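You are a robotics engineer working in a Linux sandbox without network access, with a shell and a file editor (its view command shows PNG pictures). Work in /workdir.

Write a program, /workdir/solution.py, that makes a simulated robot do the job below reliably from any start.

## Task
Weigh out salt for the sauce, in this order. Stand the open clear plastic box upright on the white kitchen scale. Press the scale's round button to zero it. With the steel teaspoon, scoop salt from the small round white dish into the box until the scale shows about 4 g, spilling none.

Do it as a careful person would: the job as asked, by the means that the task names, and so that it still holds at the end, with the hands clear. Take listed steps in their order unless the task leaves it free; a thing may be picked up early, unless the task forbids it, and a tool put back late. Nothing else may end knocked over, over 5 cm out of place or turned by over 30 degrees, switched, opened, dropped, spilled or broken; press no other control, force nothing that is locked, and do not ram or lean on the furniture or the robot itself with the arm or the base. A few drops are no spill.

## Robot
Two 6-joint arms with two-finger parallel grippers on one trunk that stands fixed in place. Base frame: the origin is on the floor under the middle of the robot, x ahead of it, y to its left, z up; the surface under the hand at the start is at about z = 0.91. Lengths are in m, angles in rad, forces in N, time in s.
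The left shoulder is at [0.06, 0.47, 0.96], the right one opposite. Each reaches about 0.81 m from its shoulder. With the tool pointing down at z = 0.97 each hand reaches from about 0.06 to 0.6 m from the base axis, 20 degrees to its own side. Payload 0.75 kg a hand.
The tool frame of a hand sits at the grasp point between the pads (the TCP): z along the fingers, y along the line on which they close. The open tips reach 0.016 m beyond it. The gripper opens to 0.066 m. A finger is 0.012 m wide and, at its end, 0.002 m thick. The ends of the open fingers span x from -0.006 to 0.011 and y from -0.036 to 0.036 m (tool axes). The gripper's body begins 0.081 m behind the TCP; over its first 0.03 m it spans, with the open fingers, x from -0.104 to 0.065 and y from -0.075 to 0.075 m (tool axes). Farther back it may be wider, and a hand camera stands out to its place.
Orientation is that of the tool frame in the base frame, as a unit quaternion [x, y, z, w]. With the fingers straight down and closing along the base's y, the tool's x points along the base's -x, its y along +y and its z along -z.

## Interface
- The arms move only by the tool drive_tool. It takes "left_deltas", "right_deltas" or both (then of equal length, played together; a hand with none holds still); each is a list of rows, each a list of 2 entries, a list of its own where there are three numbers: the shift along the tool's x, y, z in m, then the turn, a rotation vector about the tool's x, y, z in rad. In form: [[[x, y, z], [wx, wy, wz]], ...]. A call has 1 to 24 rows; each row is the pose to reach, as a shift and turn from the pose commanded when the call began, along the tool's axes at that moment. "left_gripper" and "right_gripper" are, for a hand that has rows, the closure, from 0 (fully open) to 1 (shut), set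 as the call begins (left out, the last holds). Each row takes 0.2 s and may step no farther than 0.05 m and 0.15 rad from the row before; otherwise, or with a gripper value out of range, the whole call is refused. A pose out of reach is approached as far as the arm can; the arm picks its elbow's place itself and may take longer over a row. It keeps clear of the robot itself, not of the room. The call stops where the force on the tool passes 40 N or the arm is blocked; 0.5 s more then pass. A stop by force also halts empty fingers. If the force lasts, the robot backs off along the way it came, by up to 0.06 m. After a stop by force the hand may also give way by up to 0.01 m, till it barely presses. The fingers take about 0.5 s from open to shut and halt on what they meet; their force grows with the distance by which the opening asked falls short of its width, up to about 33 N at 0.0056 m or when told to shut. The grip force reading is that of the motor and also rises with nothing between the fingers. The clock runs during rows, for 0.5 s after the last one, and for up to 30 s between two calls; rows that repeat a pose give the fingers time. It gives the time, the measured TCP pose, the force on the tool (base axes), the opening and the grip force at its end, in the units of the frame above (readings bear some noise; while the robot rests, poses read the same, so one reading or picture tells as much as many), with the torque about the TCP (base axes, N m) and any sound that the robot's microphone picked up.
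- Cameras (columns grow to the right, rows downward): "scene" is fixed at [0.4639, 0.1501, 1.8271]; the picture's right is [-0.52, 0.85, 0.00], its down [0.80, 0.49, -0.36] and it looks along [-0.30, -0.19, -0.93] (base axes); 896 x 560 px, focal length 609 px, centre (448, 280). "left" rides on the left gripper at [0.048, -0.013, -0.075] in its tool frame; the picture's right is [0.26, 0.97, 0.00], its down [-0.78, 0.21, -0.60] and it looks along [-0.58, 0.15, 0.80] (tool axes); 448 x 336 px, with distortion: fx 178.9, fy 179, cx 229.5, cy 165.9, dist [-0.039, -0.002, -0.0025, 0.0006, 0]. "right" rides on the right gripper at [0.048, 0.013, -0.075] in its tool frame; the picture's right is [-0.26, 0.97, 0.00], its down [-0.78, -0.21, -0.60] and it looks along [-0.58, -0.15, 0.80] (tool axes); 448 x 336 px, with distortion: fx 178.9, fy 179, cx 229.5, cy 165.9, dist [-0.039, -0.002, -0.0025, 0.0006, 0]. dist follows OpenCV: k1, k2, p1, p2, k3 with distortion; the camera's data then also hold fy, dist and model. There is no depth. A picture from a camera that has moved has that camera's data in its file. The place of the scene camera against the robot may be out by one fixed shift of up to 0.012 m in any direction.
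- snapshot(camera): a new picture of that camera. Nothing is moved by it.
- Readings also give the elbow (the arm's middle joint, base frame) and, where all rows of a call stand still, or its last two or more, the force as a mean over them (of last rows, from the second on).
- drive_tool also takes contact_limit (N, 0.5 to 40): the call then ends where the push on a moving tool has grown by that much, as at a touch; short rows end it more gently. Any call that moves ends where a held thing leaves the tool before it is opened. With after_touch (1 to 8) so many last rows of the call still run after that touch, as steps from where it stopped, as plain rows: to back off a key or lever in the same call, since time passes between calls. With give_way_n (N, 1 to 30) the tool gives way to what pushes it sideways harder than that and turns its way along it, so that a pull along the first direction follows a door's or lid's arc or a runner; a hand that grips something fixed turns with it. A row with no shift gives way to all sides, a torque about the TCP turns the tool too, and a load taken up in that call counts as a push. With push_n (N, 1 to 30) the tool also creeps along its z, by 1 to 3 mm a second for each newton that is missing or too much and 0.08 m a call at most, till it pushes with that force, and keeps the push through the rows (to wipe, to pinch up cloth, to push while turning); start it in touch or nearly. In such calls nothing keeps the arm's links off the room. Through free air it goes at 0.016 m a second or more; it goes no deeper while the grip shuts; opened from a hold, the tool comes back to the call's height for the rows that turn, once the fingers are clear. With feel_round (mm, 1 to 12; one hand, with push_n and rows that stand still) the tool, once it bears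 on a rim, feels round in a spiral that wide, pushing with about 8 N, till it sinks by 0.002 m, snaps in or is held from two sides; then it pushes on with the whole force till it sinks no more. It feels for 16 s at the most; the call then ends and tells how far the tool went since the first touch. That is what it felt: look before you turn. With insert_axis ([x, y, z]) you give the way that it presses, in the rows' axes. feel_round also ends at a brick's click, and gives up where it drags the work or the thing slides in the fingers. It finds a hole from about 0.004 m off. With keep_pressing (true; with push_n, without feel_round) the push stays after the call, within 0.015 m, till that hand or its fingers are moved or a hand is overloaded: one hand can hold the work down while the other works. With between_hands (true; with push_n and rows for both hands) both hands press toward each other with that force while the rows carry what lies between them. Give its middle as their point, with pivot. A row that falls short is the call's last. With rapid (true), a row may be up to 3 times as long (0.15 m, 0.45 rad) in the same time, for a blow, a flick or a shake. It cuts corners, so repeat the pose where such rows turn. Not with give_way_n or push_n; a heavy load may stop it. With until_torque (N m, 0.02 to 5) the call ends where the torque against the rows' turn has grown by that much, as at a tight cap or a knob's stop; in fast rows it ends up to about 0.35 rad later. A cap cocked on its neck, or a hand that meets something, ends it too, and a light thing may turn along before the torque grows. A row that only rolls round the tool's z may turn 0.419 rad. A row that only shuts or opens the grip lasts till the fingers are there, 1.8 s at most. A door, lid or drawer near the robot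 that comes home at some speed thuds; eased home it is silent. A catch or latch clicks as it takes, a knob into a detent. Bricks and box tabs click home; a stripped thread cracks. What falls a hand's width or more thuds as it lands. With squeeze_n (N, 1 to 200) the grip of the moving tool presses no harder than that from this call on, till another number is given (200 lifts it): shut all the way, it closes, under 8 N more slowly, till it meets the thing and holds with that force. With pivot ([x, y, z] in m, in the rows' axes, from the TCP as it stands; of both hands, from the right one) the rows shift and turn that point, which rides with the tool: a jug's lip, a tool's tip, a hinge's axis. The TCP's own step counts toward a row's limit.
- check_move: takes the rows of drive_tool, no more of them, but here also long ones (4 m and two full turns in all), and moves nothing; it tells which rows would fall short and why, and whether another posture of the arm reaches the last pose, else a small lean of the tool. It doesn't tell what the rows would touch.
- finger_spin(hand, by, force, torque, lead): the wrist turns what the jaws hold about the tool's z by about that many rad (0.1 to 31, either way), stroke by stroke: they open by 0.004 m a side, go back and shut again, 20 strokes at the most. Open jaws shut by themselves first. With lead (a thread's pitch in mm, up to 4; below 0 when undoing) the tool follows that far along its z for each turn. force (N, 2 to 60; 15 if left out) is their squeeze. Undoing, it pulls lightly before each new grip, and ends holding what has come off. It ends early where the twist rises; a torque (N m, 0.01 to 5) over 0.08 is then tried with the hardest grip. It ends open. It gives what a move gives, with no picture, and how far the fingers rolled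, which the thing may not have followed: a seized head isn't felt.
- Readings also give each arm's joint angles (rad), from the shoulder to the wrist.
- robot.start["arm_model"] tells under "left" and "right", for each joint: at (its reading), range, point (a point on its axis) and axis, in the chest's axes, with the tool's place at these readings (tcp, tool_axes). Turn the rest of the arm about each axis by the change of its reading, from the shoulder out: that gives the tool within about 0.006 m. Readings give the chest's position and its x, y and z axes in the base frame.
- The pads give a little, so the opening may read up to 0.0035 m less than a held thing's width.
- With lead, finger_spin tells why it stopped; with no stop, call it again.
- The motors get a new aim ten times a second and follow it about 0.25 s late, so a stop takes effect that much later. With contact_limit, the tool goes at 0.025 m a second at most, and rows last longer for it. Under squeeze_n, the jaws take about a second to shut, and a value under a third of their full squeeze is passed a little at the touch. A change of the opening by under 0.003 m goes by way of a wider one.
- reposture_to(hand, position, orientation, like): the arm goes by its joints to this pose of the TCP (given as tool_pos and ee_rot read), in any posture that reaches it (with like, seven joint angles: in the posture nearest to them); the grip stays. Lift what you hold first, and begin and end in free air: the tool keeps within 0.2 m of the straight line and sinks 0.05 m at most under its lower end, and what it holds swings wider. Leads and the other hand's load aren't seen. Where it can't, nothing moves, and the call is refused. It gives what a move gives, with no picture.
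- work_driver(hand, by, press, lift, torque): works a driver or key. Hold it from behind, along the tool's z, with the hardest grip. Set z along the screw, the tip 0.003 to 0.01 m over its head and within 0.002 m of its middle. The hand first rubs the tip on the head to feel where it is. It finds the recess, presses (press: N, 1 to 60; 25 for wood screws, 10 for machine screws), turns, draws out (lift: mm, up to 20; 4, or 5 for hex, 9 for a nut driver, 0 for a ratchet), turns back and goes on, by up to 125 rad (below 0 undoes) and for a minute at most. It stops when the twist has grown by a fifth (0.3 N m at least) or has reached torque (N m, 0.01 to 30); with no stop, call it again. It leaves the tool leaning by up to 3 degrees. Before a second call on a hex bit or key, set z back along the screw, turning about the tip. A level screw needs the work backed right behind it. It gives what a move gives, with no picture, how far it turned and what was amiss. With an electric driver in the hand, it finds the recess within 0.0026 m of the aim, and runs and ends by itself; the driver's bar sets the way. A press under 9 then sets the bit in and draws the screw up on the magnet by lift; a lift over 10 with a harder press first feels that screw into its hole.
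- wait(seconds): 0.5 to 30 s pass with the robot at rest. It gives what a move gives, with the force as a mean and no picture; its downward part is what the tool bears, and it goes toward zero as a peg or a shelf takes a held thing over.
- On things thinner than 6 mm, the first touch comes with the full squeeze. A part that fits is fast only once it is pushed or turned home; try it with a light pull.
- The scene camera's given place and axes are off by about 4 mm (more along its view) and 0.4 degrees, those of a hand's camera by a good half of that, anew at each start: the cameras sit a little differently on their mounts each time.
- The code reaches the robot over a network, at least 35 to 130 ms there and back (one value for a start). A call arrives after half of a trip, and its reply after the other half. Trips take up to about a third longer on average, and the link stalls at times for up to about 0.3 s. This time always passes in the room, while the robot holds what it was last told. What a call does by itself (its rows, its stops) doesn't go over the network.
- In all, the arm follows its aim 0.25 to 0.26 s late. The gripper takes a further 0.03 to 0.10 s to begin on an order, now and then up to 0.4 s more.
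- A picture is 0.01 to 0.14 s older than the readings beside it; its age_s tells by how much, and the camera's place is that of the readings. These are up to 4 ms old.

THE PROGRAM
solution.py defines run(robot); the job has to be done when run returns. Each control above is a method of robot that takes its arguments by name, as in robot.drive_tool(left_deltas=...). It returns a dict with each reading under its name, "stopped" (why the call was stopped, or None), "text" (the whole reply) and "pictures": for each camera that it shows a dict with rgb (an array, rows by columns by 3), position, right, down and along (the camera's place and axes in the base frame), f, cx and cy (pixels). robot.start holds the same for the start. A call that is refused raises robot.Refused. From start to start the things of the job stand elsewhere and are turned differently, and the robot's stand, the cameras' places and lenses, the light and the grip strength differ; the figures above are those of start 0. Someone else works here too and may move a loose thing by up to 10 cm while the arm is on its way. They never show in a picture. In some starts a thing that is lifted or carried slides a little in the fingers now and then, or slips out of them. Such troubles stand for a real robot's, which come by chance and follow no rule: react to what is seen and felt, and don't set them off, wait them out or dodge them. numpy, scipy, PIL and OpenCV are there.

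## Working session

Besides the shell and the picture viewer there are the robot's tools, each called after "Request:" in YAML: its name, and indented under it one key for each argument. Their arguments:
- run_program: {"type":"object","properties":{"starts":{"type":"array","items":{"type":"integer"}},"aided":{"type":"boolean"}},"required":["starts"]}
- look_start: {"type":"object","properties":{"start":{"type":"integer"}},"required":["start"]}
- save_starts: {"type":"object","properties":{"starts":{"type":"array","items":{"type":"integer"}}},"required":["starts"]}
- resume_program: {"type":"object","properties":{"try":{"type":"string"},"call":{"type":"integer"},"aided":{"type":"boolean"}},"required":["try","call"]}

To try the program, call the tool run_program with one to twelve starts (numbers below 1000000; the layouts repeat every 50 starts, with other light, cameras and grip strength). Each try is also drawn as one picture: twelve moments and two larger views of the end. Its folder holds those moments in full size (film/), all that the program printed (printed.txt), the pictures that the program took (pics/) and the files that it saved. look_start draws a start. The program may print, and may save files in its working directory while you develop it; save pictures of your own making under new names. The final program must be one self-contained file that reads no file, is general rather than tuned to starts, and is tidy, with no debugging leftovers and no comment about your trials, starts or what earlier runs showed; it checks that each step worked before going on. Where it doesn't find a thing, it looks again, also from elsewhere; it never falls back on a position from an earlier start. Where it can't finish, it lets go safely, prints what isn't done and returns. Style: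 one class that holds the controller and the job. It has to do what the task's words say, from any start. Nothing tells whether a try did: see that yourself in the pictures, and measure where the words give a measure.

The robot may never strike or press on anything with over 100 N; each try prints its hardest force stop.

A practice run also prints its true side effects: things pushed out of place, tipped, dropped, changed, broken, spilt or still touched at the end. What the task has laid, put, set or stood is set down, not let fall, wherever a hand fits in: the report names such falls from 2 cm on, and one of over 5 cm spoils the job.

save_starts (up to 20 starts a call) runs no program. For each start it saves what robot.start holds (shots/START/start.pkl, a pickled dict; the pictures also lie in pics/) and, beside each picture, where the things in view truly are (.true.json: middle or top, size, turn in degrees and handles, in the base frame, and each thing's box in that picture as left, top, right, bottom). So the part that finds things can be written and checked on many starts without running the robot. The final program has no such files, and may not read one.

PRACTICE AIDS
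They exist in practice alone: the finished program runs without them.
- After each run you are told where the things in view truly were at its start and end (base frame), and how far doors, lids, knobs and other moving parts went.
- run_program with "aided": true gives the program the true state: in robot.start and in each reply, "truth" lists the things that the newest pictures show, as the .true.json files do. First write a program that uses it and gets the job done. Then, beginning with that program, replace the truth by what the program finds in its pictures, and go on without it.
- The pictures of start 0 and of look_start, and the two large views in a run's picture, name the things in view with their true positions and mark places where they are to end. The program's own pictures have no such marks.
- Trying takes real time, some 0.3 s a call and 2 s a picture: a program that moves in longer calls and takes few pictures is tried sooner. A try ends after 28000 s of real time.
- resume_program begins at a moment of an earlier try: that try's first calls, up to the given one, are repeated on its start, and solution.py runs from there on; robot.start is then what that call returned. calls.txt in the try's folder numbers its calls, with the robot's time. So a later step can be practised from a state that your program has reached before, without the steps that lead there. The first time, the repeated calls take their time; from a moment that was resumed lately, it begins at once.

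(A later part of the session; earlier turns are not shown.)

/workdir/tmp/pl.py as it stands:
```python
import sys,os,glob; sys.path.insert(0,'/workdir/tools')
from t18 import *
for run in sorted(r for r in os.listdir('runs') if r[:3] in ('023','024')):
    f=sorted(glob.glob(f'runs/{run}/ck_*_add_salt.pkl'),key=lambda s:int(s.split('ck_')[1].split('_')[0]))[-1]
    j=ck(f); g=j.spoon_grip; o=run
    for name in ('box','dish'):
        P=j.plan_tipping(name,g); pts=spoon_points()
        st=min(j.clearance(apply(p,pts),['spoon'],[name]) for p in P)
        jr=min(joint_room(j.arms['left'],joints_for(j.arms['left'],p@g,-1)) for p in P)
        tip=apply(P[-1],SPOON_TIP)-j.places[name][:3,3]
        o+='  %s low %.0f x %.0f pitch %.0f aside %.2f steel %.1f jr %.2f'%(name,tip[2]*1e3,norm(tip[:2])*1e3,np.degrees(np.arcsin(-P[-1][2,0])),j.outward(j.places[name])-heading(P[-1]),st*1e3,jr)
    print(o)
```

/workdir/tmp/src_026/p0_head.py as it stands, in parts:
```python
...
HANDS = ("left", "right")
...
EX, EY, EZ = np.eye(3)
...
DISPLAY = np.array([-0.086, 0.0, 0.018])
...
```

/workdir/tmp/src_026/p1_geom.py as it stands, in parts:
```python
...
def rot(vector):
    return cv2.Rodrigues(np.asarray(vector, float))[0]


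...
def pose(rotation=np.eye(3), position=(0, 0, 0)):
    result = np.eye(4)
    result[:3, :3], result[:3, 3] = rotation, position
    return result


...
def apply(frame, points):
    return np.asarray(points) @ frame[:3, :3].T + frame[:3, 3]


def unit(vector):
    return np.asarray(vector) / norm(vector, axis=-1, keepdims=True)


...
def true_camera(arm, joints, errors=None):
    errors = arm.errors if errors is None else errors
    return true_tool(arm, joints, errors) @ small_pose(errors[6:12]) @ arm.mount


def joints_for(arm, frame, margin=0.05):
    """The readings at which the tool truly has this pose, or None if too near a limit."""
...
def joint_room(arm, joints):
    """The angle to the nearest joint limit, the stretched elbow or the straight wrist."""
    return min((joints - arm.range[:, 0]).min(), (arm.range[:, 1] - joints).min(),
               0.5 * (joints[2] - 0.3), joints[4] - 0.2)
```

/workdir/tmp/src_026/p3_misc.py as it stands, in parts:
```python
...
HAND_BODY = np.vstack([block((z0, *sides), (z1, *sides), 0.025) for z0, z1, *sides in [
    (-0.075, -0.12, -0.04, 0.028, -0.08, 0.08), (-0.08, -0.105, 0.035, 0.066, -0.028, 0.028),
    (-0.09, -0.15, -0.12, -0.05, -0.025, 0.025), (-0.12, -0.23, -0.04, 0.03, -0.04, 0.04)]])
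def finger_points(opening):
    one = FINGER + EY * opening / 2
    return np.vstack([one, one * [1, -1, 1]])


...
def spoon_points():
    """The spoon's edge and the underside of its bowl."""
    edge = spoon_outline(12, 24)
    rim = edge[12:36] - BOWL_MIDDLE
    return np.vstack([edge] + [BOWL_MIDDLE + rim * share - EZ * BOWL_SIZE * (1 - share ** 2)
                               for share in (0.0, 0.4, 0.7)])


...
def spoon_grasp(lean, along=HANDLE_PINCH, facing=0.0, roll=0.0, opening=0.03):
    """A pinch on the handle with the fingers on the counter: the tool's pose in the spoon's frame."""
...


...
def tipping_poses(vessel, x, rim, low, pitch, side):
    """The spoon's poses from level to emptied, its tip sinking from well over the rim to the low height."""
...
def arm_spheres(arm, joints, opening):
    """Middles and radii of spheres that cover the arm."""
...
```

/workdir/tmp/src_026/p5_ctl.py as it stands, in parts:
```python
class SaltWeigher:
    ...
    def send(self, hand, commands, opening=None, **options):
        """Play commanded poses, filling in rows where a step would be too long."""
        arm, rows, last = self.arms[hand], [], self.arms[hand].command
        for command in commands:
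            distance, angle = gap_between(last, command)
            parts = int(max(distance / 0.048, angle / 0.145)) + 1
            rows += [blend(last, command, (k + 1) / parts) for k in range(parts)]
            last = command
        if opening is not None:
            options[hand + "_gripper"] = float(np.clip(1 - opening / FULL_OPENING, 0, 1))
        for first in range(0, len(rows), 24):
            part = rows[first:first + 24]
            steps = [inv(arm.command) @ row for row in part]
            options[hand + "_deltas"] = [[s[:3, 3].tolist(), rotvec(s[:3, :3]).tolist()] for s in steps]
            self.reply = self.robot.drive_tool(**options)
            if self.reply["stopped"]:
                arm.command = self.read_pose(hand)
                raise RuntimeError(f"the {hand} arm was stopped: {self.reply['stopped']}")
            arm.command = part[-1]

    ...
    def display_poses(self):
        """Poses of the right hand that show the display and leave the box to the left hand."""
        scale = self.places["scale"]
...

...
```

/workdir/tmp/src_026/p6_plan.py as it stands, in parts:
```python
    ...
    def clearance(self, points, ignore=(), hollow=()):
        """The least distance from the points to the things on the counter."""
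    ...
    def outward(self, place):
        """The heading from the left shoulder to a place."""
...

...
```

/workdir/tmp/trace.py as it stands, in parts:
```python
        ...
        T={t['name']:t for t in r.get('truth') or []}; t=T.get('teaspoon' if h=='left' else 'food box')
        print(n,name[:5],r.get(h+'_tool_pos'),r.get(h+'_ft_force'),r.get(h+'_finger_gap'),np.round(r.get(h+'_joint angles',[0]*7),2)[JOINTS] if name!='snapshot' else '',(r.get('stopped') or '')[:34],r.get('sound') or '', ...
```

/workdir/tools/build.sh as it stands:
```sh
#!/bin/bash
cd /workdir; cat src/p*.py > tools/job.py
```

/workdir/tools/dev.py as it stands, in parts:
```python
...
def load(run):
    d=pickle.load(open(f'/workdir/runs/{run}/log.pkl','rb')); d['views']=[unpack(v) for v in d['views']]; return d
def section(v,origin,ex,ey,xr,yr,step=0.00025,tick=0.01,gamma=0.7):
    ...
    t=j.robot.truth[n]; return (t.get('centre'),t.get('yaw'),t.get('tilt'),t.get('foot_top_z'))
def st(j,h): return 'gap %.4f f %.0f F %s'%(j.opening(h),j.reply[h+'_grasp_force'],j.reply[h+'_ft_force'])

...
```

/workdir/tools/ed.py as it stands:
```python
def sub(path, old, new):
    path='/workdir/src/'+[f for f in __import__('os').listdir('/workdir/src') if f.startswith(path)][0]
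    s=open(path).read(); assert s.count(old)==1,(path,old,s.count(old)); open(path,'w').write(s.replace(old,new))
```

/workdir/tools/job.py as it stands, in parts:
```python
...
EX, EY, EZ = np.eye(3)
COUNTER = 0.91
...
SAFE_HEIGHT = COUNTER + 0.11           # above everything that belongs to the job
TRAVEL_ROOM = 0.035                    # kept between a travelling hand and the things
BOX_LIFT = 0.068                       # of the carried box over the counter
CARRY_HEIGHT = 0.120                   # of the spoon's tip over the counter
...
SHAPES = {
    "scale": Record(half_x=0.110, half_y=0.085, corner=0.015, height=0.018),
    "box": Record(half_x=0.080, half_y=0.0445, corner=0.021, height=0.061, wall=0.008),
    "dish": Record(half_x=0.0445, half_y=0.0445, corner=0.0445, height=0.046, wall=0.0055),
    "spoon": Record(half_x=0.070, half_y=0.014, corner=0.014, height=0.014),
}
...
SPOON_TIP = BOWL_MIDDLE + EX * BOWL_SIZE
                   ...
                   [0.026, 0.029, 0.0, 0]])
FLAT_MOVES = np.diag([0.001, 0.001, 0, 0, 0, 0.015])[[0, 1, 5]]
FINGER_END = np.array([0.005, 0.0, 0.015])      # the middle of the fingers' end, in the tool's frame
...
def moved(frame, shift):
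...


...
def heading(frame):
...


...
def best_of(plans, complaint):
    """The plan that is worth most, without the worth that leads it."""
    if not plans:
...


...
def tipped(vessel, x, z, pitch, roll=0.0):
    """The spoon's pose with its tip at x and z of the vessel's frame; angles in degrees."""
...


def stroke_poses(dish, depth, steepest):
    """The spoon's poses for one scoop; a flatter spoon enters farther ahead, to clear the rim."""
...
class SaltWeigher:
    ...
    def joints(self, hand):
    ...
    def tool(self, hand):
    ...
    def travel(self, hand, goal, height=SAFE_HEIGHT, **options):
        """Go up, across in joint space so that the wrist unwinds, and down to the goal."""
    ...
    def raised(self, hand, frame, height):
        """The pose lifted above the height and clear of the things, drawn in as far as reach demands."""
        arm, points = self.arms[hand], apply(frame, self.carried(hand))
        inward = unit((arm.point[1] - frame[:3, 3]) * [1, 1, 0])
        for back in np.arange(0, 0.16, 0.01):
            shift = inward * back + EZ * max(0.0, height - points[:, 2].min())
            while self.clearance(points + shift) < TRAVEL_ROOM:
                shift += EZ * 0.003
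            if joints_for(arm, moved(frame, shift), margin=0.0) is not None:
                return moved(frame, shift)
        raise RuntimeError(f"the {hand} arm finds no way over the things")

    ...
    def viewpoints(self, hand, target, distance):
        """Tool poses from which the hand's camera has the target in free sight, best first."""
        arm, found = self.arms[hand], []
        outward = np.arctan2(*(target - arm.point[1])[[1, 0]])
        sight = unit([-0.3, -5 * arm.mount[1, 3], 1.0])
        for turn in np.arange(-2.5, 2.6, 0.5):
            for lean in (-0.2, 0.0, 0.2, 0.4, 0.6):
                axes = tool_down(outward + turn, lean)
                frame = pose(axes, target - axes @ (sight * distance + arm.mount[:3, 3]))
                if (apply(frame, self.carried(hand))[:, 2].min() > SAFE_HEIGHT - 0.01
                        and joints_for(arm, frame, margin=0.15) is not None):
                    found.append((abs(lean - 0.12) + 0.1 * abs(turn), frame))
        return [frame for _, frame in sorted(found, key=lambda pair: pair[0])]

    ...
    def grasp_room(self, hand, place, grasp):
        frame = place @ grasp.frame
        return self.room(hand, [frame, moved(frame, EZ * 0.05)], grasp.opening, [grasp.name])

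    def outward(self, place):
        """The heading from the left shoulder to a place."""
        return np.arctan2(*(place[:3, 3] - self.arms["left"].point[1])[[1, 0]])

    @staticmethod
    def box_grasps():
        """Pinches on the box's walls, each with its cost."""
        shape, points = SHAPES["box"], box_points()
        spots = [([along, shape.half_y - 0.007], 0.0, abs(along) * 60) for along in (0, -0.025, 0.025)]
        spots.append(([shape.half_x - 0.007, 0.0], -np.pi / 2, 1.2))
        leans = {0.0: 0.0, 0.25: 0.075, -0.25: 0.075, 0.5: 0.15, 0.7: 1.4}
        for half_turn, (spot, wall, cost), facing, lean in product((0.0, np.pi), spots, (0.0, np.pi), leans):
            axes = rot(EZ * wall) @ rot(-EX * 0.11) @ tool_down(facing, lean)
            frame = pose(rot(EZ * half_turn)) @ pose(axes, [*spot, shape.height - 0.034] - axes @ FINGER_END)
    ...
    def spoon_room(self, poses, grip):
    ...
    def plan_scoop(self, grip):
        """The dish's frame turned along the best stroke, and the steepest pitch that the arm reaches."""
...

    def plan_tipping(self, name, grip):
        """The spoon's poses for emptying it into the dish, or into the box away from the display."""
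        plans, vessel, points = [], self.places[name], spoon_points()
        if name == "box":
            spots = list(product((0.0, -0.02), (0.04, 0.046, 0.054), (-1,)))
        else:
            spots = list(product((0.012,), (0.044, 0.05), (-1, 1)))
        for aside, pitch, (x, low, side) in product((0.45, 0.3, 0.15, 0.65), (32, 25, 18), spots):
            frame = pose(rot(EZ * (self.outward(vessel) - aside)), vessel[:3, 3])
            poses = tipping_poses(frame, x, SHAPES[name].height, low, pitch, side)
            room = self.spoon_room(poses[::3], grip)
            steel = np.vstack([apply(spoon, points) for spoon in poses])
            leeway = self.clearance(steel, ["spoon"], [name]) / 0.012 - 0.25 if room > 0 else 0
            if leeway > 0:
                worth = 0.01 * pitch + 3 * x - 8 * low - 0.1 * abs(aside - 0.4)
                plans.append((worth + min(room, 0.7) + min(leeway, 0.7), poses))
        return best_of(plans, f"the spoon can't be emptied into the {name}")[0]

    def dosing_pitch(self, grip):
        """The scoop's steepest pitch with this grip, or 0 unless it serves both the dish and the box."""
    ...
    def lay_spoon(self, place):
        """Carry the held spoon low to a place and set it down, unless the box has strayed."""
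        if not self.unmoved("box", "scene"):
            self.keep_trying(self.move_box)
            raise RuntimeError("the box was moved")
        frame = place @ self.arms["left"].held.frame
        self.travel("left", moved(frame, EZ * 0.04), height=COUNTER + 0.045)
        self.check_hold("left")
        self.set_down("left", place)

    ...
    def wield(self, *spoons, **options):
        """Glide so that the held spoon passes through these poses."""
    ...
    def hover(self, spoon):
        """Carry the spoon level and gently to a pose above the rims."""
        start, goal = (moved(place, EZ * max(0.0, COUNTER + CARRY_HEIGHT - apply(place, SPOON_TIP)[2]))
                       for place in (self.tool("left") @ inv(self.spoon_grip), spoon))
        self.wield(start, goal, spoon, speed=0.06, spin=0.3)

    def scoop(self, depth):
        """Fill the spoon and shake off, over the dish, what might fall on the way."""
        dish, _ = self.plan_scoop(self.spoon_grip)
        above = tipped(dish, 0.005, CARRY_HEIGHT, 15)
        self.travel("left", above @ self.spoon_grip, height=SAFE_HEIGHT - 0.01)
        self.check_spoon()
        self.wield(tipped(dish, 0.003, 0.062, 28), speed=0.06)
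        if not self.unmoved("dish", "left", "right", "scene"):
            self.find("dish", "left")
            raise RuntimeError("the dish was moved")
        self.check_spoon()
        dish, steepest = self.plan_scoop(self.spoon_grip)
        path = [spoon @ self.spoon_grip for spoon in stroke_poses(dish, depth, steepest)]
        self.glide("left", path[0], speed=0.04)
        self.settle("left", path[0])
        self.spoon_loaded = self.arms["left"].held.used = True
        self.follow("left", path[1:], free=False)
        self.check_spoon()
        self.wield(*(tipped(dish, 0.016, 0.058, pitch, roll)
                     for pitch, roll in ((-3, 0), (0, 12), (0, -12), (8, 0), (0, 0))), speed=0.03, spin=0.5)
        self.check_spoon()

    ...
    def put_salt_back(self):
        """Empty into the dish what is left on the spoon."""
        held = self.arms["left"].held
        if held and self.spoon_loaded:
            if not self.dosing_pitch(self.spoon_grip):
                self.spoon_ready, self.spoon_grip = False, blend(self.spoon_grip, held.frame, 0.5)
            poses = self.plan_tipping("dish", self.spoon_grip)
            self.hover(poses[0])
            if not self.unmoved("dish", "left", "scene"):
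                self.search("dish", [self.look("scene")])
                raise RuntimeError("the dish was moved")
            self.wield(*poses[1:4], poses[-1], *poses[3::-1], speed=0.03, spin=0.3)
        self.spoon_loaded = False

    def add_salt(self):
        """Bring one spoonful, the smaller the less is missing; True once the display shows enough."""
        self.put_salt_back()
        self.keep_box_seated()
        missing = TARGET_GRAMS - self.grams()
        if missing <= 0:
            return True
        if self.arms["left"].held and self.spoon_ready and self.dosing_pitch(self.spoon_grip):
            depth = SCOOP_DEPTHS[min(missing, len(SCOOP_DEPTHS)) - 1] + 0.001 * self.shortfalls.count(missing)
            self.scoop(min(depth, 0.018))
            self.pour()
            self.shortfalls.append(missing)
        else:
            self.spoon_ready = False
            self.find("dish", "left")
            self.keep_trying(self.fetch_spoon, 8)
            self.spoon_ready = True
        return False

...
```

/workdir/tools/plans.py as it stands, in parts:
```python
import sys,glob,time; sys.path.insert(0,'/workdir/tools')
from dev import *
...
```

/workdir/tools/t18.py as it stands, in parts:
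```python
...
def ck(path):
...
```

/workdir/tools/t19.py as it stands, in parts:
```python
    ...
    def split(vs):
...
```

```bash
cd /workdir; cat > tmp/force.py <<'E'
import sys,os; sys.path.insert(0,'/workdir/tools')
from dev import *
R=[]
for run in sorted(r for r in os.listdir('runs') if r[:3] in ('024','025','027')):
    d=pickle.load(open(f'runs/{run}/log.pkl','rb')); last=None
    for n,name,k,r in d['log']:
        if name=='drive_tool':
            for h in HANDS:
                if last and norm(np.subtract(r[h+'_tool_pos'],last[h+'_tool_pos']))>.001: R.append((r[h+'_joint angles'][3],norm(r[h+'_ft_force']),bool(r['stopped'] and 'force' in r['stopped'])))
            last=r
R=np.array(R)
for lo in np.arange(.2,1.6,.1):
    m=(R[:,0]>=lo)&(R[:,0]<lo+.1)
    if m.any(): print('%.1f n %d  p50 %.0f p95 %.0f max %.0f stops %d'%(lo,m.sum(),*np.percentile(R[m,1],[50,95,100]),R[m,2].sum()))
E
python3 tmp/force.py; cat tools/plans.py | head -50
```

```text
0.2 n 1  p50 17 p95 17 max 17 stops 0
0.4 n 7  p50 12 p95 32 max 38 stops 0
0.5 n 32  p50 19 p95 31 max 33 stops 2
0.6 n 80  p50 17 p95 28 max 35 stops 1
0.7 n 187  p50 16 p95 30 max 36 stops 0
0.8 n 224  p50 13 p95 27 max 33 stops 0
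0.9 n 265  p50 10 p95 21 max 28 stops 0
1.0 n 302  p50 9 p95 22 max 27 stops 0
1.1 n 251  p50 9 p95 22 max 28 stops 0
1.2 n 269  p50 9 p95 26 max 27 stops 0
1.3 n 183  p50 9 p95 22 max 24 stops 0
1.4 n 315  p50 8 p95 20 max 23 stops 0
1.5 n 247  p50 8 p95 22 max 23 stops 0
import sys,glob,time; sys.path.insert(0,'/workdir/tools')
from dev import *
Ls=pickle.load(open('/workdir/tmp/layouts.pkl','rb')); Ls=Ls if isinstance(Ls,dict) else dict(enumerate(Ls))
class R: pass
def make(i,rng=None):
    r=R(); r.start=pickle.load(open(f'/workdir/shots/{i}/start.pkl','rb')); j=SaltWeigher(r); j.places={k:v.copy() for k,v in Ls[i].items()}
    if rng is not None:
        for a in j.arms.values(): a.errors[:6]=rng.normal(size=6)*[.015,.015,.015,.035,.035,.035]
    P=grid(WORK_MIDDLE,*WORK_REACH,MAP_STEP); L=P-j.places['scale'][:3,3]
    bare=(L[...,0]>-.165)&(L[...,0]<.22)&((L[...,1]<.335)|(L[...,0]<-.075))&(L[...,1]>-.31)
    for n in ('dish','spoon'): bare&=norm((P-apply(j.places[n],[.047*(n=='spoon'),0,0]))[...,:2],axis=-1)>(.05 if n=='dish' else .015)
    j.bare=cv2.distanceTransform(np.uint8(bare),cv2.DIST_L2,3)*MAP_STEP; return j
def desc(g):
    z=g.frame[:3,2]; e=apply(g.frame,FINGER_END); return 'al%.0f ln%.0f rl%.0f op%.0f'%(e[0]*1000,np.degrees(np.arcsin(z[0])),np.degrees(np.arcsin(z[1])),g.opening*1000)
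if __name__=='__main__':
  rng=np.random.default_rng(int(sys.argv[1]))
  for i in Ls:
    j=make(i,rng); t=time.time(); out='%2d'%i
    try:
        g=j.plan_box(); w,seat=j.plan_seat(g,j.places['box']); out+=' w%.1f al%.0f ln%.0f'%(w,apply(g.frame,FINGER_END)[0]*1000,np.degrees(np.arccos(-g.frame[2,2]))); out+=' box %.1f'%j.grasp_room('right',j.places['box'],g); j.places['box']=seat
        if len(sys.argv)>2: print(out,end=' |'); continue
        G=j.dosing_grasps(); out+=' G%d'%(len(G)//2)
        direct=[(min(r,.5)+w,g) for w,g in G for r in [j.grasp_room('left',j.places['spoon'],g)] if r>.1]
        g=best_of(direct or G,'no grasp')[0]; out+=' '+desc(g)
        if not direct:
            goal,t_=j.stopover(j.places['spoon'],g); out+=' TURN %s %.1f d%.2f a%.0f'%(desc(t_),j.grasp_room('left',j.places['spoon'],t_),*np.multiply(gap_between(goal,j.places['spoon']),[1,57]))
        F,steep=j.plan_scoop(g.frame); P=j.plan_tipping('box',g.frame); out+=' steep %d pour h%.2f p%.0f s%d room %.1f'%(steep,heading(P[0]),np.degrees(-np.arcsin(P[-1][2,0])),np.sign(P[-1][2,1]),j.spoon_room(P,g.frame))
        gaps=[]
        for W in j.display_poses():
            B=arm_spheres(j.arms['right'],joints_for(j.arms['right'],W,0),.066); m=1
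            for p in P[::3]+stroke_poses(F,.015,steep)[::9]+[tipped(F,.005,CARRY_HEIGHT,15)]:
                q=joints_for(j.arms['left'],p@g.frame,-.05)
                if q is None: m=-1; continue
                A=arm_spheres(j.arms['left'],q,.007); m=min(m,(norm(A[:,None,:3]-B[None,:,:3],axis=-1)-A[:,None,3]-B[None,:,3]).min())
            gaps.append('%.0f'%(m*1000))
        out+=' arms '+' '.join(gaps)
    except RuntimeError as e: out+=' !!! '+str(e)
    print(out,'%.0fs'%(time.time()-t))
```

```bash
cd /workdir; cat > tmp/far.py <<'E'
import sys,glob; sys.path.insert(0,'/workdir/tools')
from t18 import *
f=sorted(glob.glob('runs/027_start187/ck_*_add_salt.pkl'),key=lambda s:int(s.split('ck_')[1].split('_')[0]))[1]
j=ck(f); a=j.arms['left']; print(a.held and a.held.name)
pts=spoon_points(); V=j.places['box']
for lean in (45,52):
  g=spoon_grasp(np.radians(lean)).frame
  R=[]
  for pitch,aside,x,low,side in product((0,6,12,18),(-.6,-.3,-.15,0,.15,.3,.45,.65),(0,-.02),(.054,.062,.07,.078,.086),(-1,1)):
    fr=pose(rot(EZ*(j.outward(V)-aside)),V[:3,3]); P=tipping_poses(fr,x,.061,low,pitch,side); P=P[:4]+P[6::3]
    Q=[joints_for(a,p@g,-1) for p in P]
    if any(q is None for q in Q): continue
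    Q=np.array(Q); st=j.clearance(np.vstack([apply(p,pts) for p in P]),['spoon'],['box'])
    fi=min(j.clearance(apply(p@g,finger_points(.007)),['spoon']) for p in P); bo=min(j.clearance(apply(p@g,HAND_BODY)) for p in P)
    if min(st,fi,bo)>.009: R.append((lean,Q[:,2].min(),pitch,side,aside,x,low,st,fi,bo,Q[:,4].min(),min(joint_room(a,q) for q in Q)))
  for low in (.054,.062,.07,.078,.086):
   for side in (-1,1):
    for r in sorted([r for r in R if r[6]==low and r[3]==side],key=lambda r:-r[-1])[:2]: print('L%d elbow %.2f pitch %d side %d aside %.2f x %.3f low %.3f steel %.4f fing %.4f body %.4f wrist %.2f room %.2f'%r)
E
python3 tmp/far.py
```

```text
spoon
L45 elbow 0.73 pitch 18 side 1 aside 0.30 x 0.000 low 0.054 steel 0.0105 fing 0.0142 body 0.0369 wrist 0.64 room 0.22
L45 elbow 0.54 pitch 18 side 1 aside 0.45 x 0.000 low 0.054 steel 0.0126 fing 0.0135 body 0.0369 wrist 0.42 room 0.12
L45 elbow 0.38 pitch 18 side -1 aside 0.00 x 0.000 low 0.062 steel 0.0092 fing 0.0199 body 0.0169 wrist 0.74 room 0.04
L45 elbow 0.85 pitch 12 side 1 aside 0.30 x 0.000 low 0.062 steel 0.0114 fing 0.0136 body 0.0303 wrist 0.61 room 0.27
L45 elbow 0.73 pitch 18 side 1 aside 0.45 x -0.020 low 0.062 steel 0.0113 fing 0.0249 body 0.0498 wrist 0.40 room 0.20
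L45 elbow 0.77 pitch 12 side -1 aside 0.00 x 0.000 low 0.070 steel 0.0101 fing 0.0195 body 0.0103 wrist 0.74 room 0.24
L45 elbow 0.57 pitch 18 side -1 aside -0.15 x 0.000 low 0.070 steel 0.0101 fing 0.0279 body 0.0249 wrist 0.78 room 0.13
L45 elbow 0.93 pitch 6 side 1 aside 0.30 x 0.000 low 0.070 steel 0.0123 fing 0.0120 body 0.0260 wrist 0.52 room 0.31
L45 elbow 0.89 pitch 12 side 1 aside 0.15 x 0.000 low 0.070 steel 0.0093 fing 0.0186 body 0.0383 wrist 0.78 room 0.30
L45 elbow 0.93 pitch 12 side -1 aside 0.00 x -0.020 low 0.078 steel 0.0092 fing 0.0326 body 0.0183 wrist 0.69 room 0.31
L45 elbow 0.91 pitch 6 side -1 aside -0.30 x 0.000 low 0.078 steel 0.0091 fing 0.0289 body 0.0133 wrist 0.53 room 0.31
L45 elbow 1.05 pitch 0 side 1 aside 0.15 x 0.000 low 0.078 steel 0.0098 fing 0.0110 body 0.0278 wrist 0.58 room 0.37
L45 elbow 1.01 pitch 6 side 1 aside 0.15 x 0.000 low 0.078 steel 0.0113 fing 0.0182 body 0.0314 wrist 0.73 room 0.35
L45 elbow 1.13 pitch 6 side -1 aside -0.15 x -0.020 low 0.086 steel 0.0131 fing 0.0397 body 0.0121 wrist 0.72 room 0.42
L45 elbow 1.10 pitch 6 side -1 aside 0.00 x -0.020 low 0.086 steel 0.0132 fing 0.0333 body 0.0105 wrist 0.69 room 0.40
L45 elbow 1.21 pitch 0 side 1 aside 0.00 x -0.020 low 0.086 steel 0.0108 fing 0.0331 body 0.0466 wrist 0.66 room 0.45
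L45 elbow 1.13 pitch 6 side 1 aside 0.15 x -0.020 low 0.086 steel 0.0132 fing 0.0302 body 0.0461 wrist 0.71 room 0.42
L52 elbow 0.63 pitch 18 side -1 aside 0.15 x 0.000 low 0.054 steel 0.0100 fing 0.0142 body 0.0116 wrist 0.56 room 0.17
L52 elbow 0.95 pitch 18 side 1 aside 0.30 x 0.000 low 0.054 steel 0.0105 fing 0.0138 body 0.0396 wrist 0.47 room 0.27
L52 elbow 0.82 pitch 18 side 1 aside 0.45 x 0.000 low 0.054 steel 0.0126 fing 0.0142 body 0.0401 wrist 0.25 room 0.05
L52 elbow 0.79 pitch 18 side -1 aside 0.00 x 0.000 low 0.062 steel 0.0092 fing 0.0222 body 0.0196 wrist 0.51 room 0.25
L52 elbow 0.59 pitch 18 side -1 aside 0.15 x 0.000 low 0.062 steel 0.0117 fing 0.0206 body 0.0196 wrist 0.56 room 0.14
L52 elbow 0.92 pitch 18 side 1 aside 0.30 x 0.000 low 0.062 steel 0.0125 fing 0.0206 body 0.0476 wrist 0.47 room 0.27
L52 elbow 1.05 pitch 12 side 1 aside 0.30 x 0.000 low 0.062 steel 0.0114 fing 0.0139 body 0.0340 wrist 0.43 room 0.23
L52 elbow 1.01 pitch 12 side -1 aside 0.00 x 0.000 low 0.070 steel 0.0101 fing 0.0200 body 0.0111 wrist 0.51 room 0.31
L52 elbow 0.86 pitch 18 side -1 aside -0.15 x 0.000 low 0.070 steel 0.0101 fing 0.0290 body 0.0276 wrist 0.56 room 0.28
L52 elbow 1.09 pitch 12 side 1 aside 0.15 x 0.000 low 0.070 steel 0.0093 fing 0.0185 body 0.0391 wrist 0.56 room 0.36
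L52 elbow 0.86 pitch 18 side 1 aside 0.15 x 0.000 low 0.070 steel 0.0104 fing 0.0278 body 0.0556 wrist 0.56 room 0.28
L52 elbow 1.06 pitch 12 side -1 aside -0.15 x 0.000 low 0.078 steel 0.0118 fing 0.0280 body 0.0199 wrist 0.56 room 0.36
L52 elbow 0.99 pitch 12 side -1 aside 0.15 x -0.020 low 0.078 steel 0.0109 fing 0.0299 body 0.0191 wrist 0.53 room 0.33
L52 elbow 1.06 pitch 12 side 1 aside 0.15 x 0.000 low 0.078 steel 0.0129 fing 0.0262 body 0.0464 wrist 0.56 room 0.36
L52 elbow 1.18 pitch 6 side 1 aside 0.15 x 0.000 low 0.078 steel 0.0113 fing 0.0178 body 0.0345 wrist 0.54 room 0.34
L52 elbow 1.04 pitch 12 side -1 aside -0.15 x 0.000 low 0.086 steel 0.0172 fing 0.0312 body 0.0271 wrist 0.56 room 0.36
L52 elbow 1.17 pitch 6 side -1 aside -0.15 x 0.000 low 0.086 steel 0.0158 fing 0.0256 body 0.0125 wrist 0.55 room 0.35
L52 elbow 1.04 pitch 12 side 1 aside 0.15 x 0.000 low 0.086 steel 0.0177 fing 0.0312 body 0.0544 wrist 0.56 room 0.36
L52 elbow 1.01 pitch 6 side 1 aside -0.15 x 0.000 low 0.086 steel 0.0141 fing 0.0283 body 0.0499 wrist 0.56 room 0.36
```

```bash
cd /workdir; cat > tmp/far2.py <<'E'
import sys,glob; sys.path.insert(0,'/workdir/tools')
from t18 import *
for run in ('027_start187','024_start331','024_start303','024_start326','024_start312'):
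  f=sorted(glob.glob(f'runs/{run}/ck_*_add_salt.pkl'),key=lambda s:int(s.split('ck_')[1].split('_')[0]))[1]
  j=ck(f); a=j.arms['left']; V=j.places['box']; print(run,np.round(j.places['scale'][:2,3],2))
  g=spoon_grasp(np.radians(45)).frame
  for pitch,aside,low,side in ((18,.3,.054,-1),(32,.3,.04,1),(32,.65,.04,1),(25,.15,.046,1),(18,.3,.054,1),(12,.3,.062,1),(12,.15,.062,1),(6,.15,.078,1)):
    fr=pose(rot(EZ*(j.outward(V)-aside)),V[:3,3]); P=tipping_poses(fr,0,.061,low,pitch,side); out=[]
    Q=[joints_for(a,p@g,-1) for p in P[::3]]
    if any(q is None for q in Q): continue
    for W in j.display_poses():
        qr=joints_for(j.arms['right'],W,0); B=arm_spheres(j.arms['right'],qr,.066); m=1; sight=1
        cam=true_camera(j.arms['right'],qr)[:3,3]; D=apply(j.places['scale'],DISPLAY+[[0,.03,0],[0,-.03,0]]); S=np.vstack([np.linspace(cam,d,12) for d in D])
        for q in Q:
            A=arm_spheres(a,q,.007); m=min(m,(norm(A[:,None,:3]-B[None,:,:3],axis=-1)-A[:,None,3]-B[None,:,3]).min())
            sight=min(sight,(norm(A[:,None,:3]-S[None],axis=-1)-A[:,None,3]).min())
        out.append('%.0f/%.0f'%(m*1e3,sight*1e3))
    print('  ',pitch,aside,low,side,'elbow %.2f wrist %.2f'%(min(q[2] for q in Q),min(q[4] for q in Q)),out)
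E
python3 tmp/far2.py
cat > tmp/slips.py <<'E'
import sys,os; sys.path.insert(0,'/workdir/tools')
from dev import *
for run in sorted(os.listdir('runs')):
    if not os.path.exists(f'runs/{run}/log.pkl') or run<'012': continue
    try: L=pickle.load(open(f'runs/{run}/log.pkl','rb'))['log']
    except Exception as e: continue
    for i,(n,name,k,r) in enumerate(L):
        if r.get('stopped') and 'left the tool' in r['stopped'] and 'left hand' in r['stopped']:
            T=[t for _,_,_,q in L[i:i+3] for t in q.get('truth') or [] if t['name']=='teaspoon']
            if not T: continue
            R=Rotation.from_quat(r['left_ee_rot']).as_matrix(); h=unit((R[:,2]-R[:,0])*[1,1,0]); d=np.array(T[-1]['centre'])-r['left_tool_pos']
            print(run,n,'h %.0f'%((r['left_tool_pos'][2]-.91)*1e3),'along %.0f across %.0f'%(d@h*1e3,np.cross(h,d)[2]*1e3),'z',T[-1]['centre'][2],'tilt',T[-1].get('tilt'))
E
python3 tmp/slips.py
```

```text
027_start187 [ 0.55 -0.08]
   18 0.3 0.054 1 elbow 0.74 wrist 0.64 ['-33/30', '-27/18', '-21/60']
   12 0.3 0.062 1 elbow 0.95 wrist 0.61 ['-23/33', '-19/21', '-7/61']
   12 0.15 0.062 1 elbow 0.92 wrist 0.78 ['-29/11', '-32/-0', '-19/49']
   6 0.15 0.078 1 elbow 1.05 wrist 0.73 ['-29/16', '-33/3', '-11/53']
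024_start331 [ 0.45 -0.08]
   18 0.3 0.054 -1 elbow 0.79 wrist 0.74 ['70/110', '73/110', '55/110']
   32 0.3 0.04 1 elbow 0.77 wrist 0.74 ['-31/37', '-30/22', '-29/61']
   32 0.65 0.04 1 elbow 0.78 wrist 0.30 ['-8/79', '-2/69', '-16/90']
   25 0.15 0.046 1 elbow 1.00 wrist 0.63 ['-32/21', '-30/7', '-30/52']
   18 0.3 0.054 1 elbow 1.26 wrist 0.64 ['-22/45', '-17/33', '-10/69']
   12 0.3 0.062 1 elbow 1.38 wrist 0.55 ['-10/48', '-6/36', '3/68']
   12 0.15 0.062 1 elbow 1.37 wrist 0.63 ['-29/28', '-24/15', '-11/59']
   6 0.15 0.078 1 elbow 1.45 wrist 0.63 ['-23/32', '-18/19', '-3/57']
024_start303 [ 0.5  -0.03]
   18 0.3 0.054 -1 elbow 0.78 wrist 0.79 ['52/101', '54/101', '44/101']
   32 0.3 0.04 1 elbow 0.75 wrist 0.79 ['-32/17', '-32/3', '-33/46']
   32 0.65 0.04 1 elbow 0.77 wrist 0.34 ['-23/62', '-18/50', '-27/79']
   25 0.15 0.046 1 elbow 0.99 wrist 0.68 ['-34/0', '-30/-10', '-31/36']
   18 0.3 0.054 1 elbow 1.25 wrist 0.68 ['-32/25', '-32/12', '-27/56']
   12 0.3 0.062 1 elbow 1.38 wrist 0.60 ['-28/28', '-25/15', '-13/59']
   12 0.15 0.062 1 elbow 1.36 wrist 0.68 ['-31/6', '-32/-6', '-23/45']
   6 0.15 0.078 1 elbow 1.44 wrist 0.68 ['-32/12', '-30/-3', '-17/49']
024_start326 [0.45 0.02]
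   18 0.3 0.054 -1 elbow 1.32 wrist 0.66 ['58/104', '61/104', '50/104']
   32 0.3 0.04 1 elbow 1.31 wrist 0.66 ['-33/22', '-32/8', '-31/49']
   32 0.65 0.04 1 elbow 1.32 wrist 0.24 ['-18/66', '-12/55', '-22/80']
   25 0.15 0.046 1 elbow 1.45 wrist 0.54 ['-34/4', '-34/-8', '-32/39']
   18 0.3 0.054 1 elbow 1.64 wrist 0.61 ['-30/29', '-27/18', '-20/58']
   12 0.3 0.062 1 elbow 1.73 wrist 0.51 ['-21/32', '-18/21', '-7/59']
   12 0.15 0.062 1 elbow 1.72 wrist 0.54 ['-31/11', '-32/-2', '-20/46']
   6 0.15 0.078 1 elbow 1.78 wrist 0.54 ['-32/15', '-30/3', '-11/51']
024_start312 [ 0.4  -0.03]
   18 0.3 0.054 -1 elbow 1.27 wrist 0.68 ['55/107', '57/107', '39/107']
   32 0.3 0.04 1 elbow 1.26 wrist 0.68 ['-30/36', '-33/21', '-30/62']
   32 0.65 0.04 1 elbow 1.27 wrist 0.26 ['-24/77', '-18/67', '-28/89']
   25 0.15 0.046 1 elbow 1.40 wrist 0.57 ['-34/21', '-34/6', '-34/54']
   18 0.3 0.054 1 elbow 1.59 wrist 0.63 ['-32/44', '-32/32', '-25/70']
   12 0.3 0.062 1 elbow 1.69 wrist 0.54 ['-22/47', '-21/35', '-13/65']
   12 0.15 0.062 1 elbow 1.68 wrist 0.57 ['-32/28', '-34/14', '-23/58']
   6 0.15 0.078 1 elbow 1.74 wrist 0.57 ['-31/32', '-31/18', '-16/56']
014_start3 233 h 65 along 18 across -13 z 0.917 tilt 5
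014_start3 390 h 44 along -9 across 17 z 0.917 tilt 18
015_start18 322 h 63 along -5 across 2 z 0.917 tilt 0
015_start25 179 h 140 along -51 across 15 z 0.918 tilt 13
015_start8 171 h 130 along 12 across 53 z 0.917 tilt 18
015_start8 256 h 69 along -9 across -8 z 0.917 tilt 13
016_start10 123 h 155 along -26 across -20 z 0.917 tilt 18
016_start28 120 h 67 along 18 across 5 z 0.917 tilt 13
020_start172 112 h 69 along 19 across -3 z 0.917 tilt 13
023_start111 161 h 72 along 7 across -5 z 0.917 tilt 18
027_start137 244 h 72 along 32 across 5 z 0.917 tilt 5
027_start37 404 h 153 along -42 across -6 z 0.917 tilt 18
027_start37 730 h 128 along -72 across 8 z 0.911 tilt 12
027_start37 909 h 50 along -90 across 160 z 0.007 tilt 5
027_start87 115 h 70 along 29 across 6 z 0.917 tilt 0
027_start87 580 h 135 along -459 across -178 z 0.007 tilt 18
```

```bash
cd /workdir; python3 - <<'E'
import sys; sys.path.insert(0,'/workdir/tools')
from ed import sub
import glob
def S(old,new):
    fs=[f for f in glob.glob('/workdir/src/p*') if old in open(f).read()]
    assert len(fs)==1,(fs,old); sub(fs[0].split('/')[-1][:2],old,new)
src=open('/workdir/tools/job.py').read()
a=src.index('    def plan_tipping'); b=src.index('    @staticmethod\n    def turning_grasps')
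S(src[a:b],'''    def tipping_plans(self, name, grip):
        """Series of the spoon's poses that empty it into the dish or the box, each with its worth."""
        plans, vessel, points, (x, lows, sides) = [], self.places[name], spoon_points(), TIPPING[name]
        ways = [(0.01 * pitch - 8 * low - 0.1 * abs(aside - 0.4), aside, pitch, low, side)
                for aside, pitch, low, side in product((0.65, 0.45, 0.3, 0.15, 0.0, -0.15),
                                                       (32, 25, 18, 12, 6), lows, sides)]
        for worth, aside, pitch, low, side in sorted(ways, key=lambda way: -way[0]):
            if any(plan[0] >= worth + 2 * AMPLE_ROOM for plan in plans):
                break
            frame = pose(rot(EZ * (self.outward(vessel) - aside)), vessel[:3, 3])
            poses = tipping_poses(frame, x, SHAPES[name].height, low, pitch, side)
            steel = np.vstack([apply(spoon, points) for spoon in poses])
            leeway = self.clearance(steel, ["spoon"], [name]) / 0.012 - 0.25
            room = self.spoon_room(poses[::3], grip) if leeway > 0 else 0
            if room > 0:
                plans.append((worth + min(room, AMPLE_ROOM) + min(leeway, AMPLE_ROOM), poses))
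        return plans

    def plan_tipping(self, name, grip):
        return best_of(self.tipping_plans(name, grip), f"the spoon can't be emptied into the {name}")[0]

    def dosing_worth(self, grip):
        """How well the spoon scoops and pours with this grip; 0 unless it serves both dish and box."""
        try:
            self.plan_tipping("dish", grip)
            steepest = self.plan_scoop(grip)[1]
        except RuntimeError:
            return 0
        return max((0.05 * steepest + worth for worth, _ in self.tipping_plans("box", grip)), default=0)

    def dosing_grasps(self):
        """Leaning grasps with which the spoon reaches into both the dish and the box, with their worth."""
        worths = {lean: self.dosing_worth(spoon_grasp(np.radians(lean)).frame) for lean in (45, 49, 53, 40)}
        return [(worth - 0.02 * abs(lean - 45) - 20 * (0.03 - opening),
                 spoon_grasp(np.radians(lean), opening=opening))
                for lean, worth in worths.items() if worth for opening in (0.03, 0.02)]

''')
S('if not self.dosing_pitch(self.spoon_grip):','if not self.dosing_worth(self.spoon_grip):')
S('self.spoon_ready and self.dosing_pitch(self.spoon_grip):','self.spoon_ready and self.dosing_worth(self.spoon_grip):')
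S('''FLAT_MOVES =''','''# Emptying the spoon: the tip's place past the vessel's middle, the heights to which it may sink,
# and the ways it may roll (at the box, only away from the hand that reads the display).
TIPPING = {"box": (0.0, (0.04, 0.046, 0.054, 0.062, 0.07, 0.078), (-1,)),
           "dish": (0.012, (0.044, 0.05), (-1, 1))}
FLAT_MOVES =''')
S('''BOX_LIFT =''','''LOW_HEIGHT = COUNTER + 0.045           # of a carried spoon, where nothing is in its way
AMPLE_ROOM = 0.7                       # a plan with more room than this is no better
BENT_ELBOW = 0.7                       # with a straighter elbow, friction reads as a large force
BOX_LIFT =''')
S('''            if joints_for(arm, moved(frame, shift), margin=0.0) is not None:
                return moved(frame, shift)''','''            joints = joints_for(arm, moved(frame, shift), margin=0.0)
            if joints is not None and joints[2] > BENT_ELBOW:
                return moved(frame, shift)''')
S('joints_for(arm, frame, margin=0.15) is not None','joints_for(arm, frame, margin=0.2) is not None')
S('height=COUNTER + 0.045)','height=LOW_HEIGHT)')
S('''        """Carry the spoon level and gently to a pose above the rims."""
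        start, goal = (moved(place, EZ * max(0.0, COUNTER + CARRY_HEIGHT - apply(place, SPOON_TIP)[2]))
                       for place in (self.tool("left") @ inv(self.spoon_grip), spoon))
        self.wield(start, goal, spoon, speed=0.06, spin=0.3)''','''        """Level the spoon and carry it gently to a pose above the rims."""
        stops = []
        for place in (self.tool("left") @ inv(self.spoon_grip), spoon):
            below = pose(rot(EZ * heading(place)), [*apply(place, SPOON_TIP)[:2], COUNTER])
            stops.append(tipped(below, 0.0, CARRY_HEIGHT, 0))
        self.wield(*stops, spoon, speed=0.06, spin=0.3)''')
S('''        above = tipped(dish, 0.005, CARRY_HEIGHT, 15)
        self.travel("left", above @ self.spoon_grip, height=SAFE_HEIGHT - 0.01)''','''        self.travel("left", tipped(dish, 0.005, 0.09, 15) @ self.spoon_grip, height=LOW_HEIGHT)''')
S('''            self.wield(*poses[1:4], poses[-1], *poses[3::-1], speed=0.03, spin=0.3)''','''            off_the_heap = [moved(spoon, EZ * 0.01) for spoon in (poses[-1], poses[3])]
            self.wield(*poses[1:4], poses[-1], *off_the_heap, poses[0], speed=0.03, spin=0.3)''')
E
tools/build.sh; python3 tmp/pl.py > tmp/pl_new2.txt; diff tmp/pl_new.txt tmp/pl_new2.txt; cat > tmp/far3.py <<'E'
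import sys,glob,time; sys.path.insert(0,'/workdir/tools')
from t18 import *
for lean in (40,45,49,53,56):
    g=spoon_grasp(np.radians(lean)).frame; print(lean,'body over counter %.1f'%(apply(g,HAND_BODY)[:,2].min()*1e3), np.round(apply(g,FINGER_END),4))
f=sorted(glob.glob('runs/027_start187/ck_*_add_salt.pkl'),key=lambda s:int(s.split('ck_')[1].split('_')[0]))[1]
j=ck(f); a=j.arms['left']; pts=spoon_points()
for lean,dip in product((45,49,53),(0,-.1,.1)):
    G=spoon_grasp(np.radians(lean)).frame; pinch=apply(G,FINGER_END); g=pose(rot(-EY*dip),pinch)@moved(G,-pinch); t=time.time()
    w=j.dosing_worth(g); t=time.time()-t
    if not w: print(lean,dip,'none'); continue
    P=j.plan_tipping('box',g); Q=np.array([joints_for(a,p@g,-1) for p in P]); F,st=j.plan_scoop(g); Qs=np.array([joints_for(a,p@g,-1) for p in stroke_poses(F,.015,st)])
    print(lean,dip,'worth %.2f %.1fs low %.0f pitch %.0f aside %.2f steel %.1f body %.1f elbow %.2f wrist %.2f | scoop %d elbow %.2f wrist %.2f'%(w,t,(apply(P[-1],SPOON_TIP)[2]-.928)*1e3,np.degrees(np.arcsin(-P[-1][2,0])),j.outward(j.places['box'])-heading(P[-1]),1e3*min(j.clearance(apply(p,pts),['spoon'],['box']) for p in P),1e3*min(j.clearance(apply(p@g,HAND_BODY)) for p in P),Q[:,2].min(),Q[:,4].min(),st,Qs[:,2].min(),Qs[:,4].min()))
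E
python3 tmp/far3.py
```

```text
9c9
< 023_start268  box low 46 x 0 pitch 25 aside 0.15 steel 9.8 jr 0.20  dish low 44 x 12 pitch 32 aside 0.45 steel 12.5 jr 0.35
---
> 023_start268  box low 62 x 0 pitch 25 aside 0.00 steel 11.4 jr 0.25  dish low 44 x 12 pitch 32 aside 0.45 steel 12.5 jr 0.35
13c13
< 024_start303  box low 54 x 0 pitch 18 aside 0.30 steel 12.6 jr 0.20  dish low 44 x 12 pitch 32 aside 0.45 steel 12.5 jr 0.28
---
> 024_start303  box low 62 x 0 pitch 18 aside 0.15 steel 11.3 jr 0.31  dish low 44 x 12 pitch 32 aside 0.45 steel 12.5 jr 0.28
21c21
< 024_start325  box low 54 x 0 pitch 18 aside 0.15 steel 10.5 jr 0.25  dish low 44 x 12 pitch 32 aside 0.45 steel 12.5 jr 0.43
---
> 024_start325  box low 70 x 0 pitch 18 aside -0.00 steel 13.0 jr 0.30  dish low 44 x 12 pitch 32 aside 0.45 steel 12.5 jr 0.43
24c24
< 024_start331  box low 46 x 0 pitch 25 aside 0.15 steel 12.0 jr 0.14  dish low 44 x 12 pitch 32 aside 0.45 steel 12.5 jr 0.29
---
> 024_start331  box low 54 x 0 pitch 25 aside 0.00 steel 11.4 jr 0.22  dish low 44 x 12 pitch 32 aside 0.45 steel 12.5 jr 0.29
40 body over counter 37.4 [-0.026   0.      0.0039]
45 body over counter 28.3 [-0.026   0.      0.0042]
49 body over counter 20.8 [-0.026   0.      0.0045]
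53 body over counter 13.2 [-0.026   0.      0.0048]
56 body over counter 7.5 [-0.026  0.     0.005]
45 0 worth 2.44 0.4s low 78 pitch 12 aside -0.15 steel 11.8 body 18.3 elbow 0.86 wrist 0.78 | scoop 32 elbow 0.80 wrist 0.54
45 -0.1 worth 1.96 0.4s low 78 pitch 12 aside -0.15 steel 11.8 body 16.9 elbow 0.62 wrist 0.96 | scoop 29 elbow 0.72 wrist 0.66
45 0.1 worth 2.86 0.7s low 70 pitch 18 aside -0.15 steel 10.1 body 27.0 elbow 0.82 wrist 0.60 | scoop 40 elbow 0.75 wrist 0.45
49 0 worth 2.66 0.7s low 78 pitch 12 aside 0.00 steel 13.8 body 18.9 elbow 0.89 wrist 0.61 | scoop 36 elbow 0.82 wrist 0.48
49 -0.1 worth 2.40 0.4s low 78 pitch 12 aside -0.15 steel 11.8 body 18.0 elbow 0.80 wrist 0.83 | scoop 32 elbow 0.73 wrist 0.58
49 0.1 worth 2.91 0.6s low 54 pitch 18 aside 0.15 steel 10.0 body 12.4 elbow 0.77 wrist 0.49 | scoop 40 elbow 0.82 wrist 0.61
53 0 worth 2.95 0.5s low 70 pitch 18 aside 0.00 steel 11.8 body 27.9 elbow 0.80 wrist 0.48 | scoop 40 elbow 0.83 wrist 0.43
53 -0.1 worth 2.66 0.4s low 78 pitch 12 aside 0.00 steel 13.8 body 18.6 elbow 0.83 wrist 0.67 | scoop 36 elbow 0.75 wrist 0.50
53 0.1 worth 2.89 0.5s low 54 pitch 18 aside 0.30 steel 12.6 body 13.1 elbow 0.67 wrist 0.55 | scoop 40 elbow 0.94 wrist 0.61
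```

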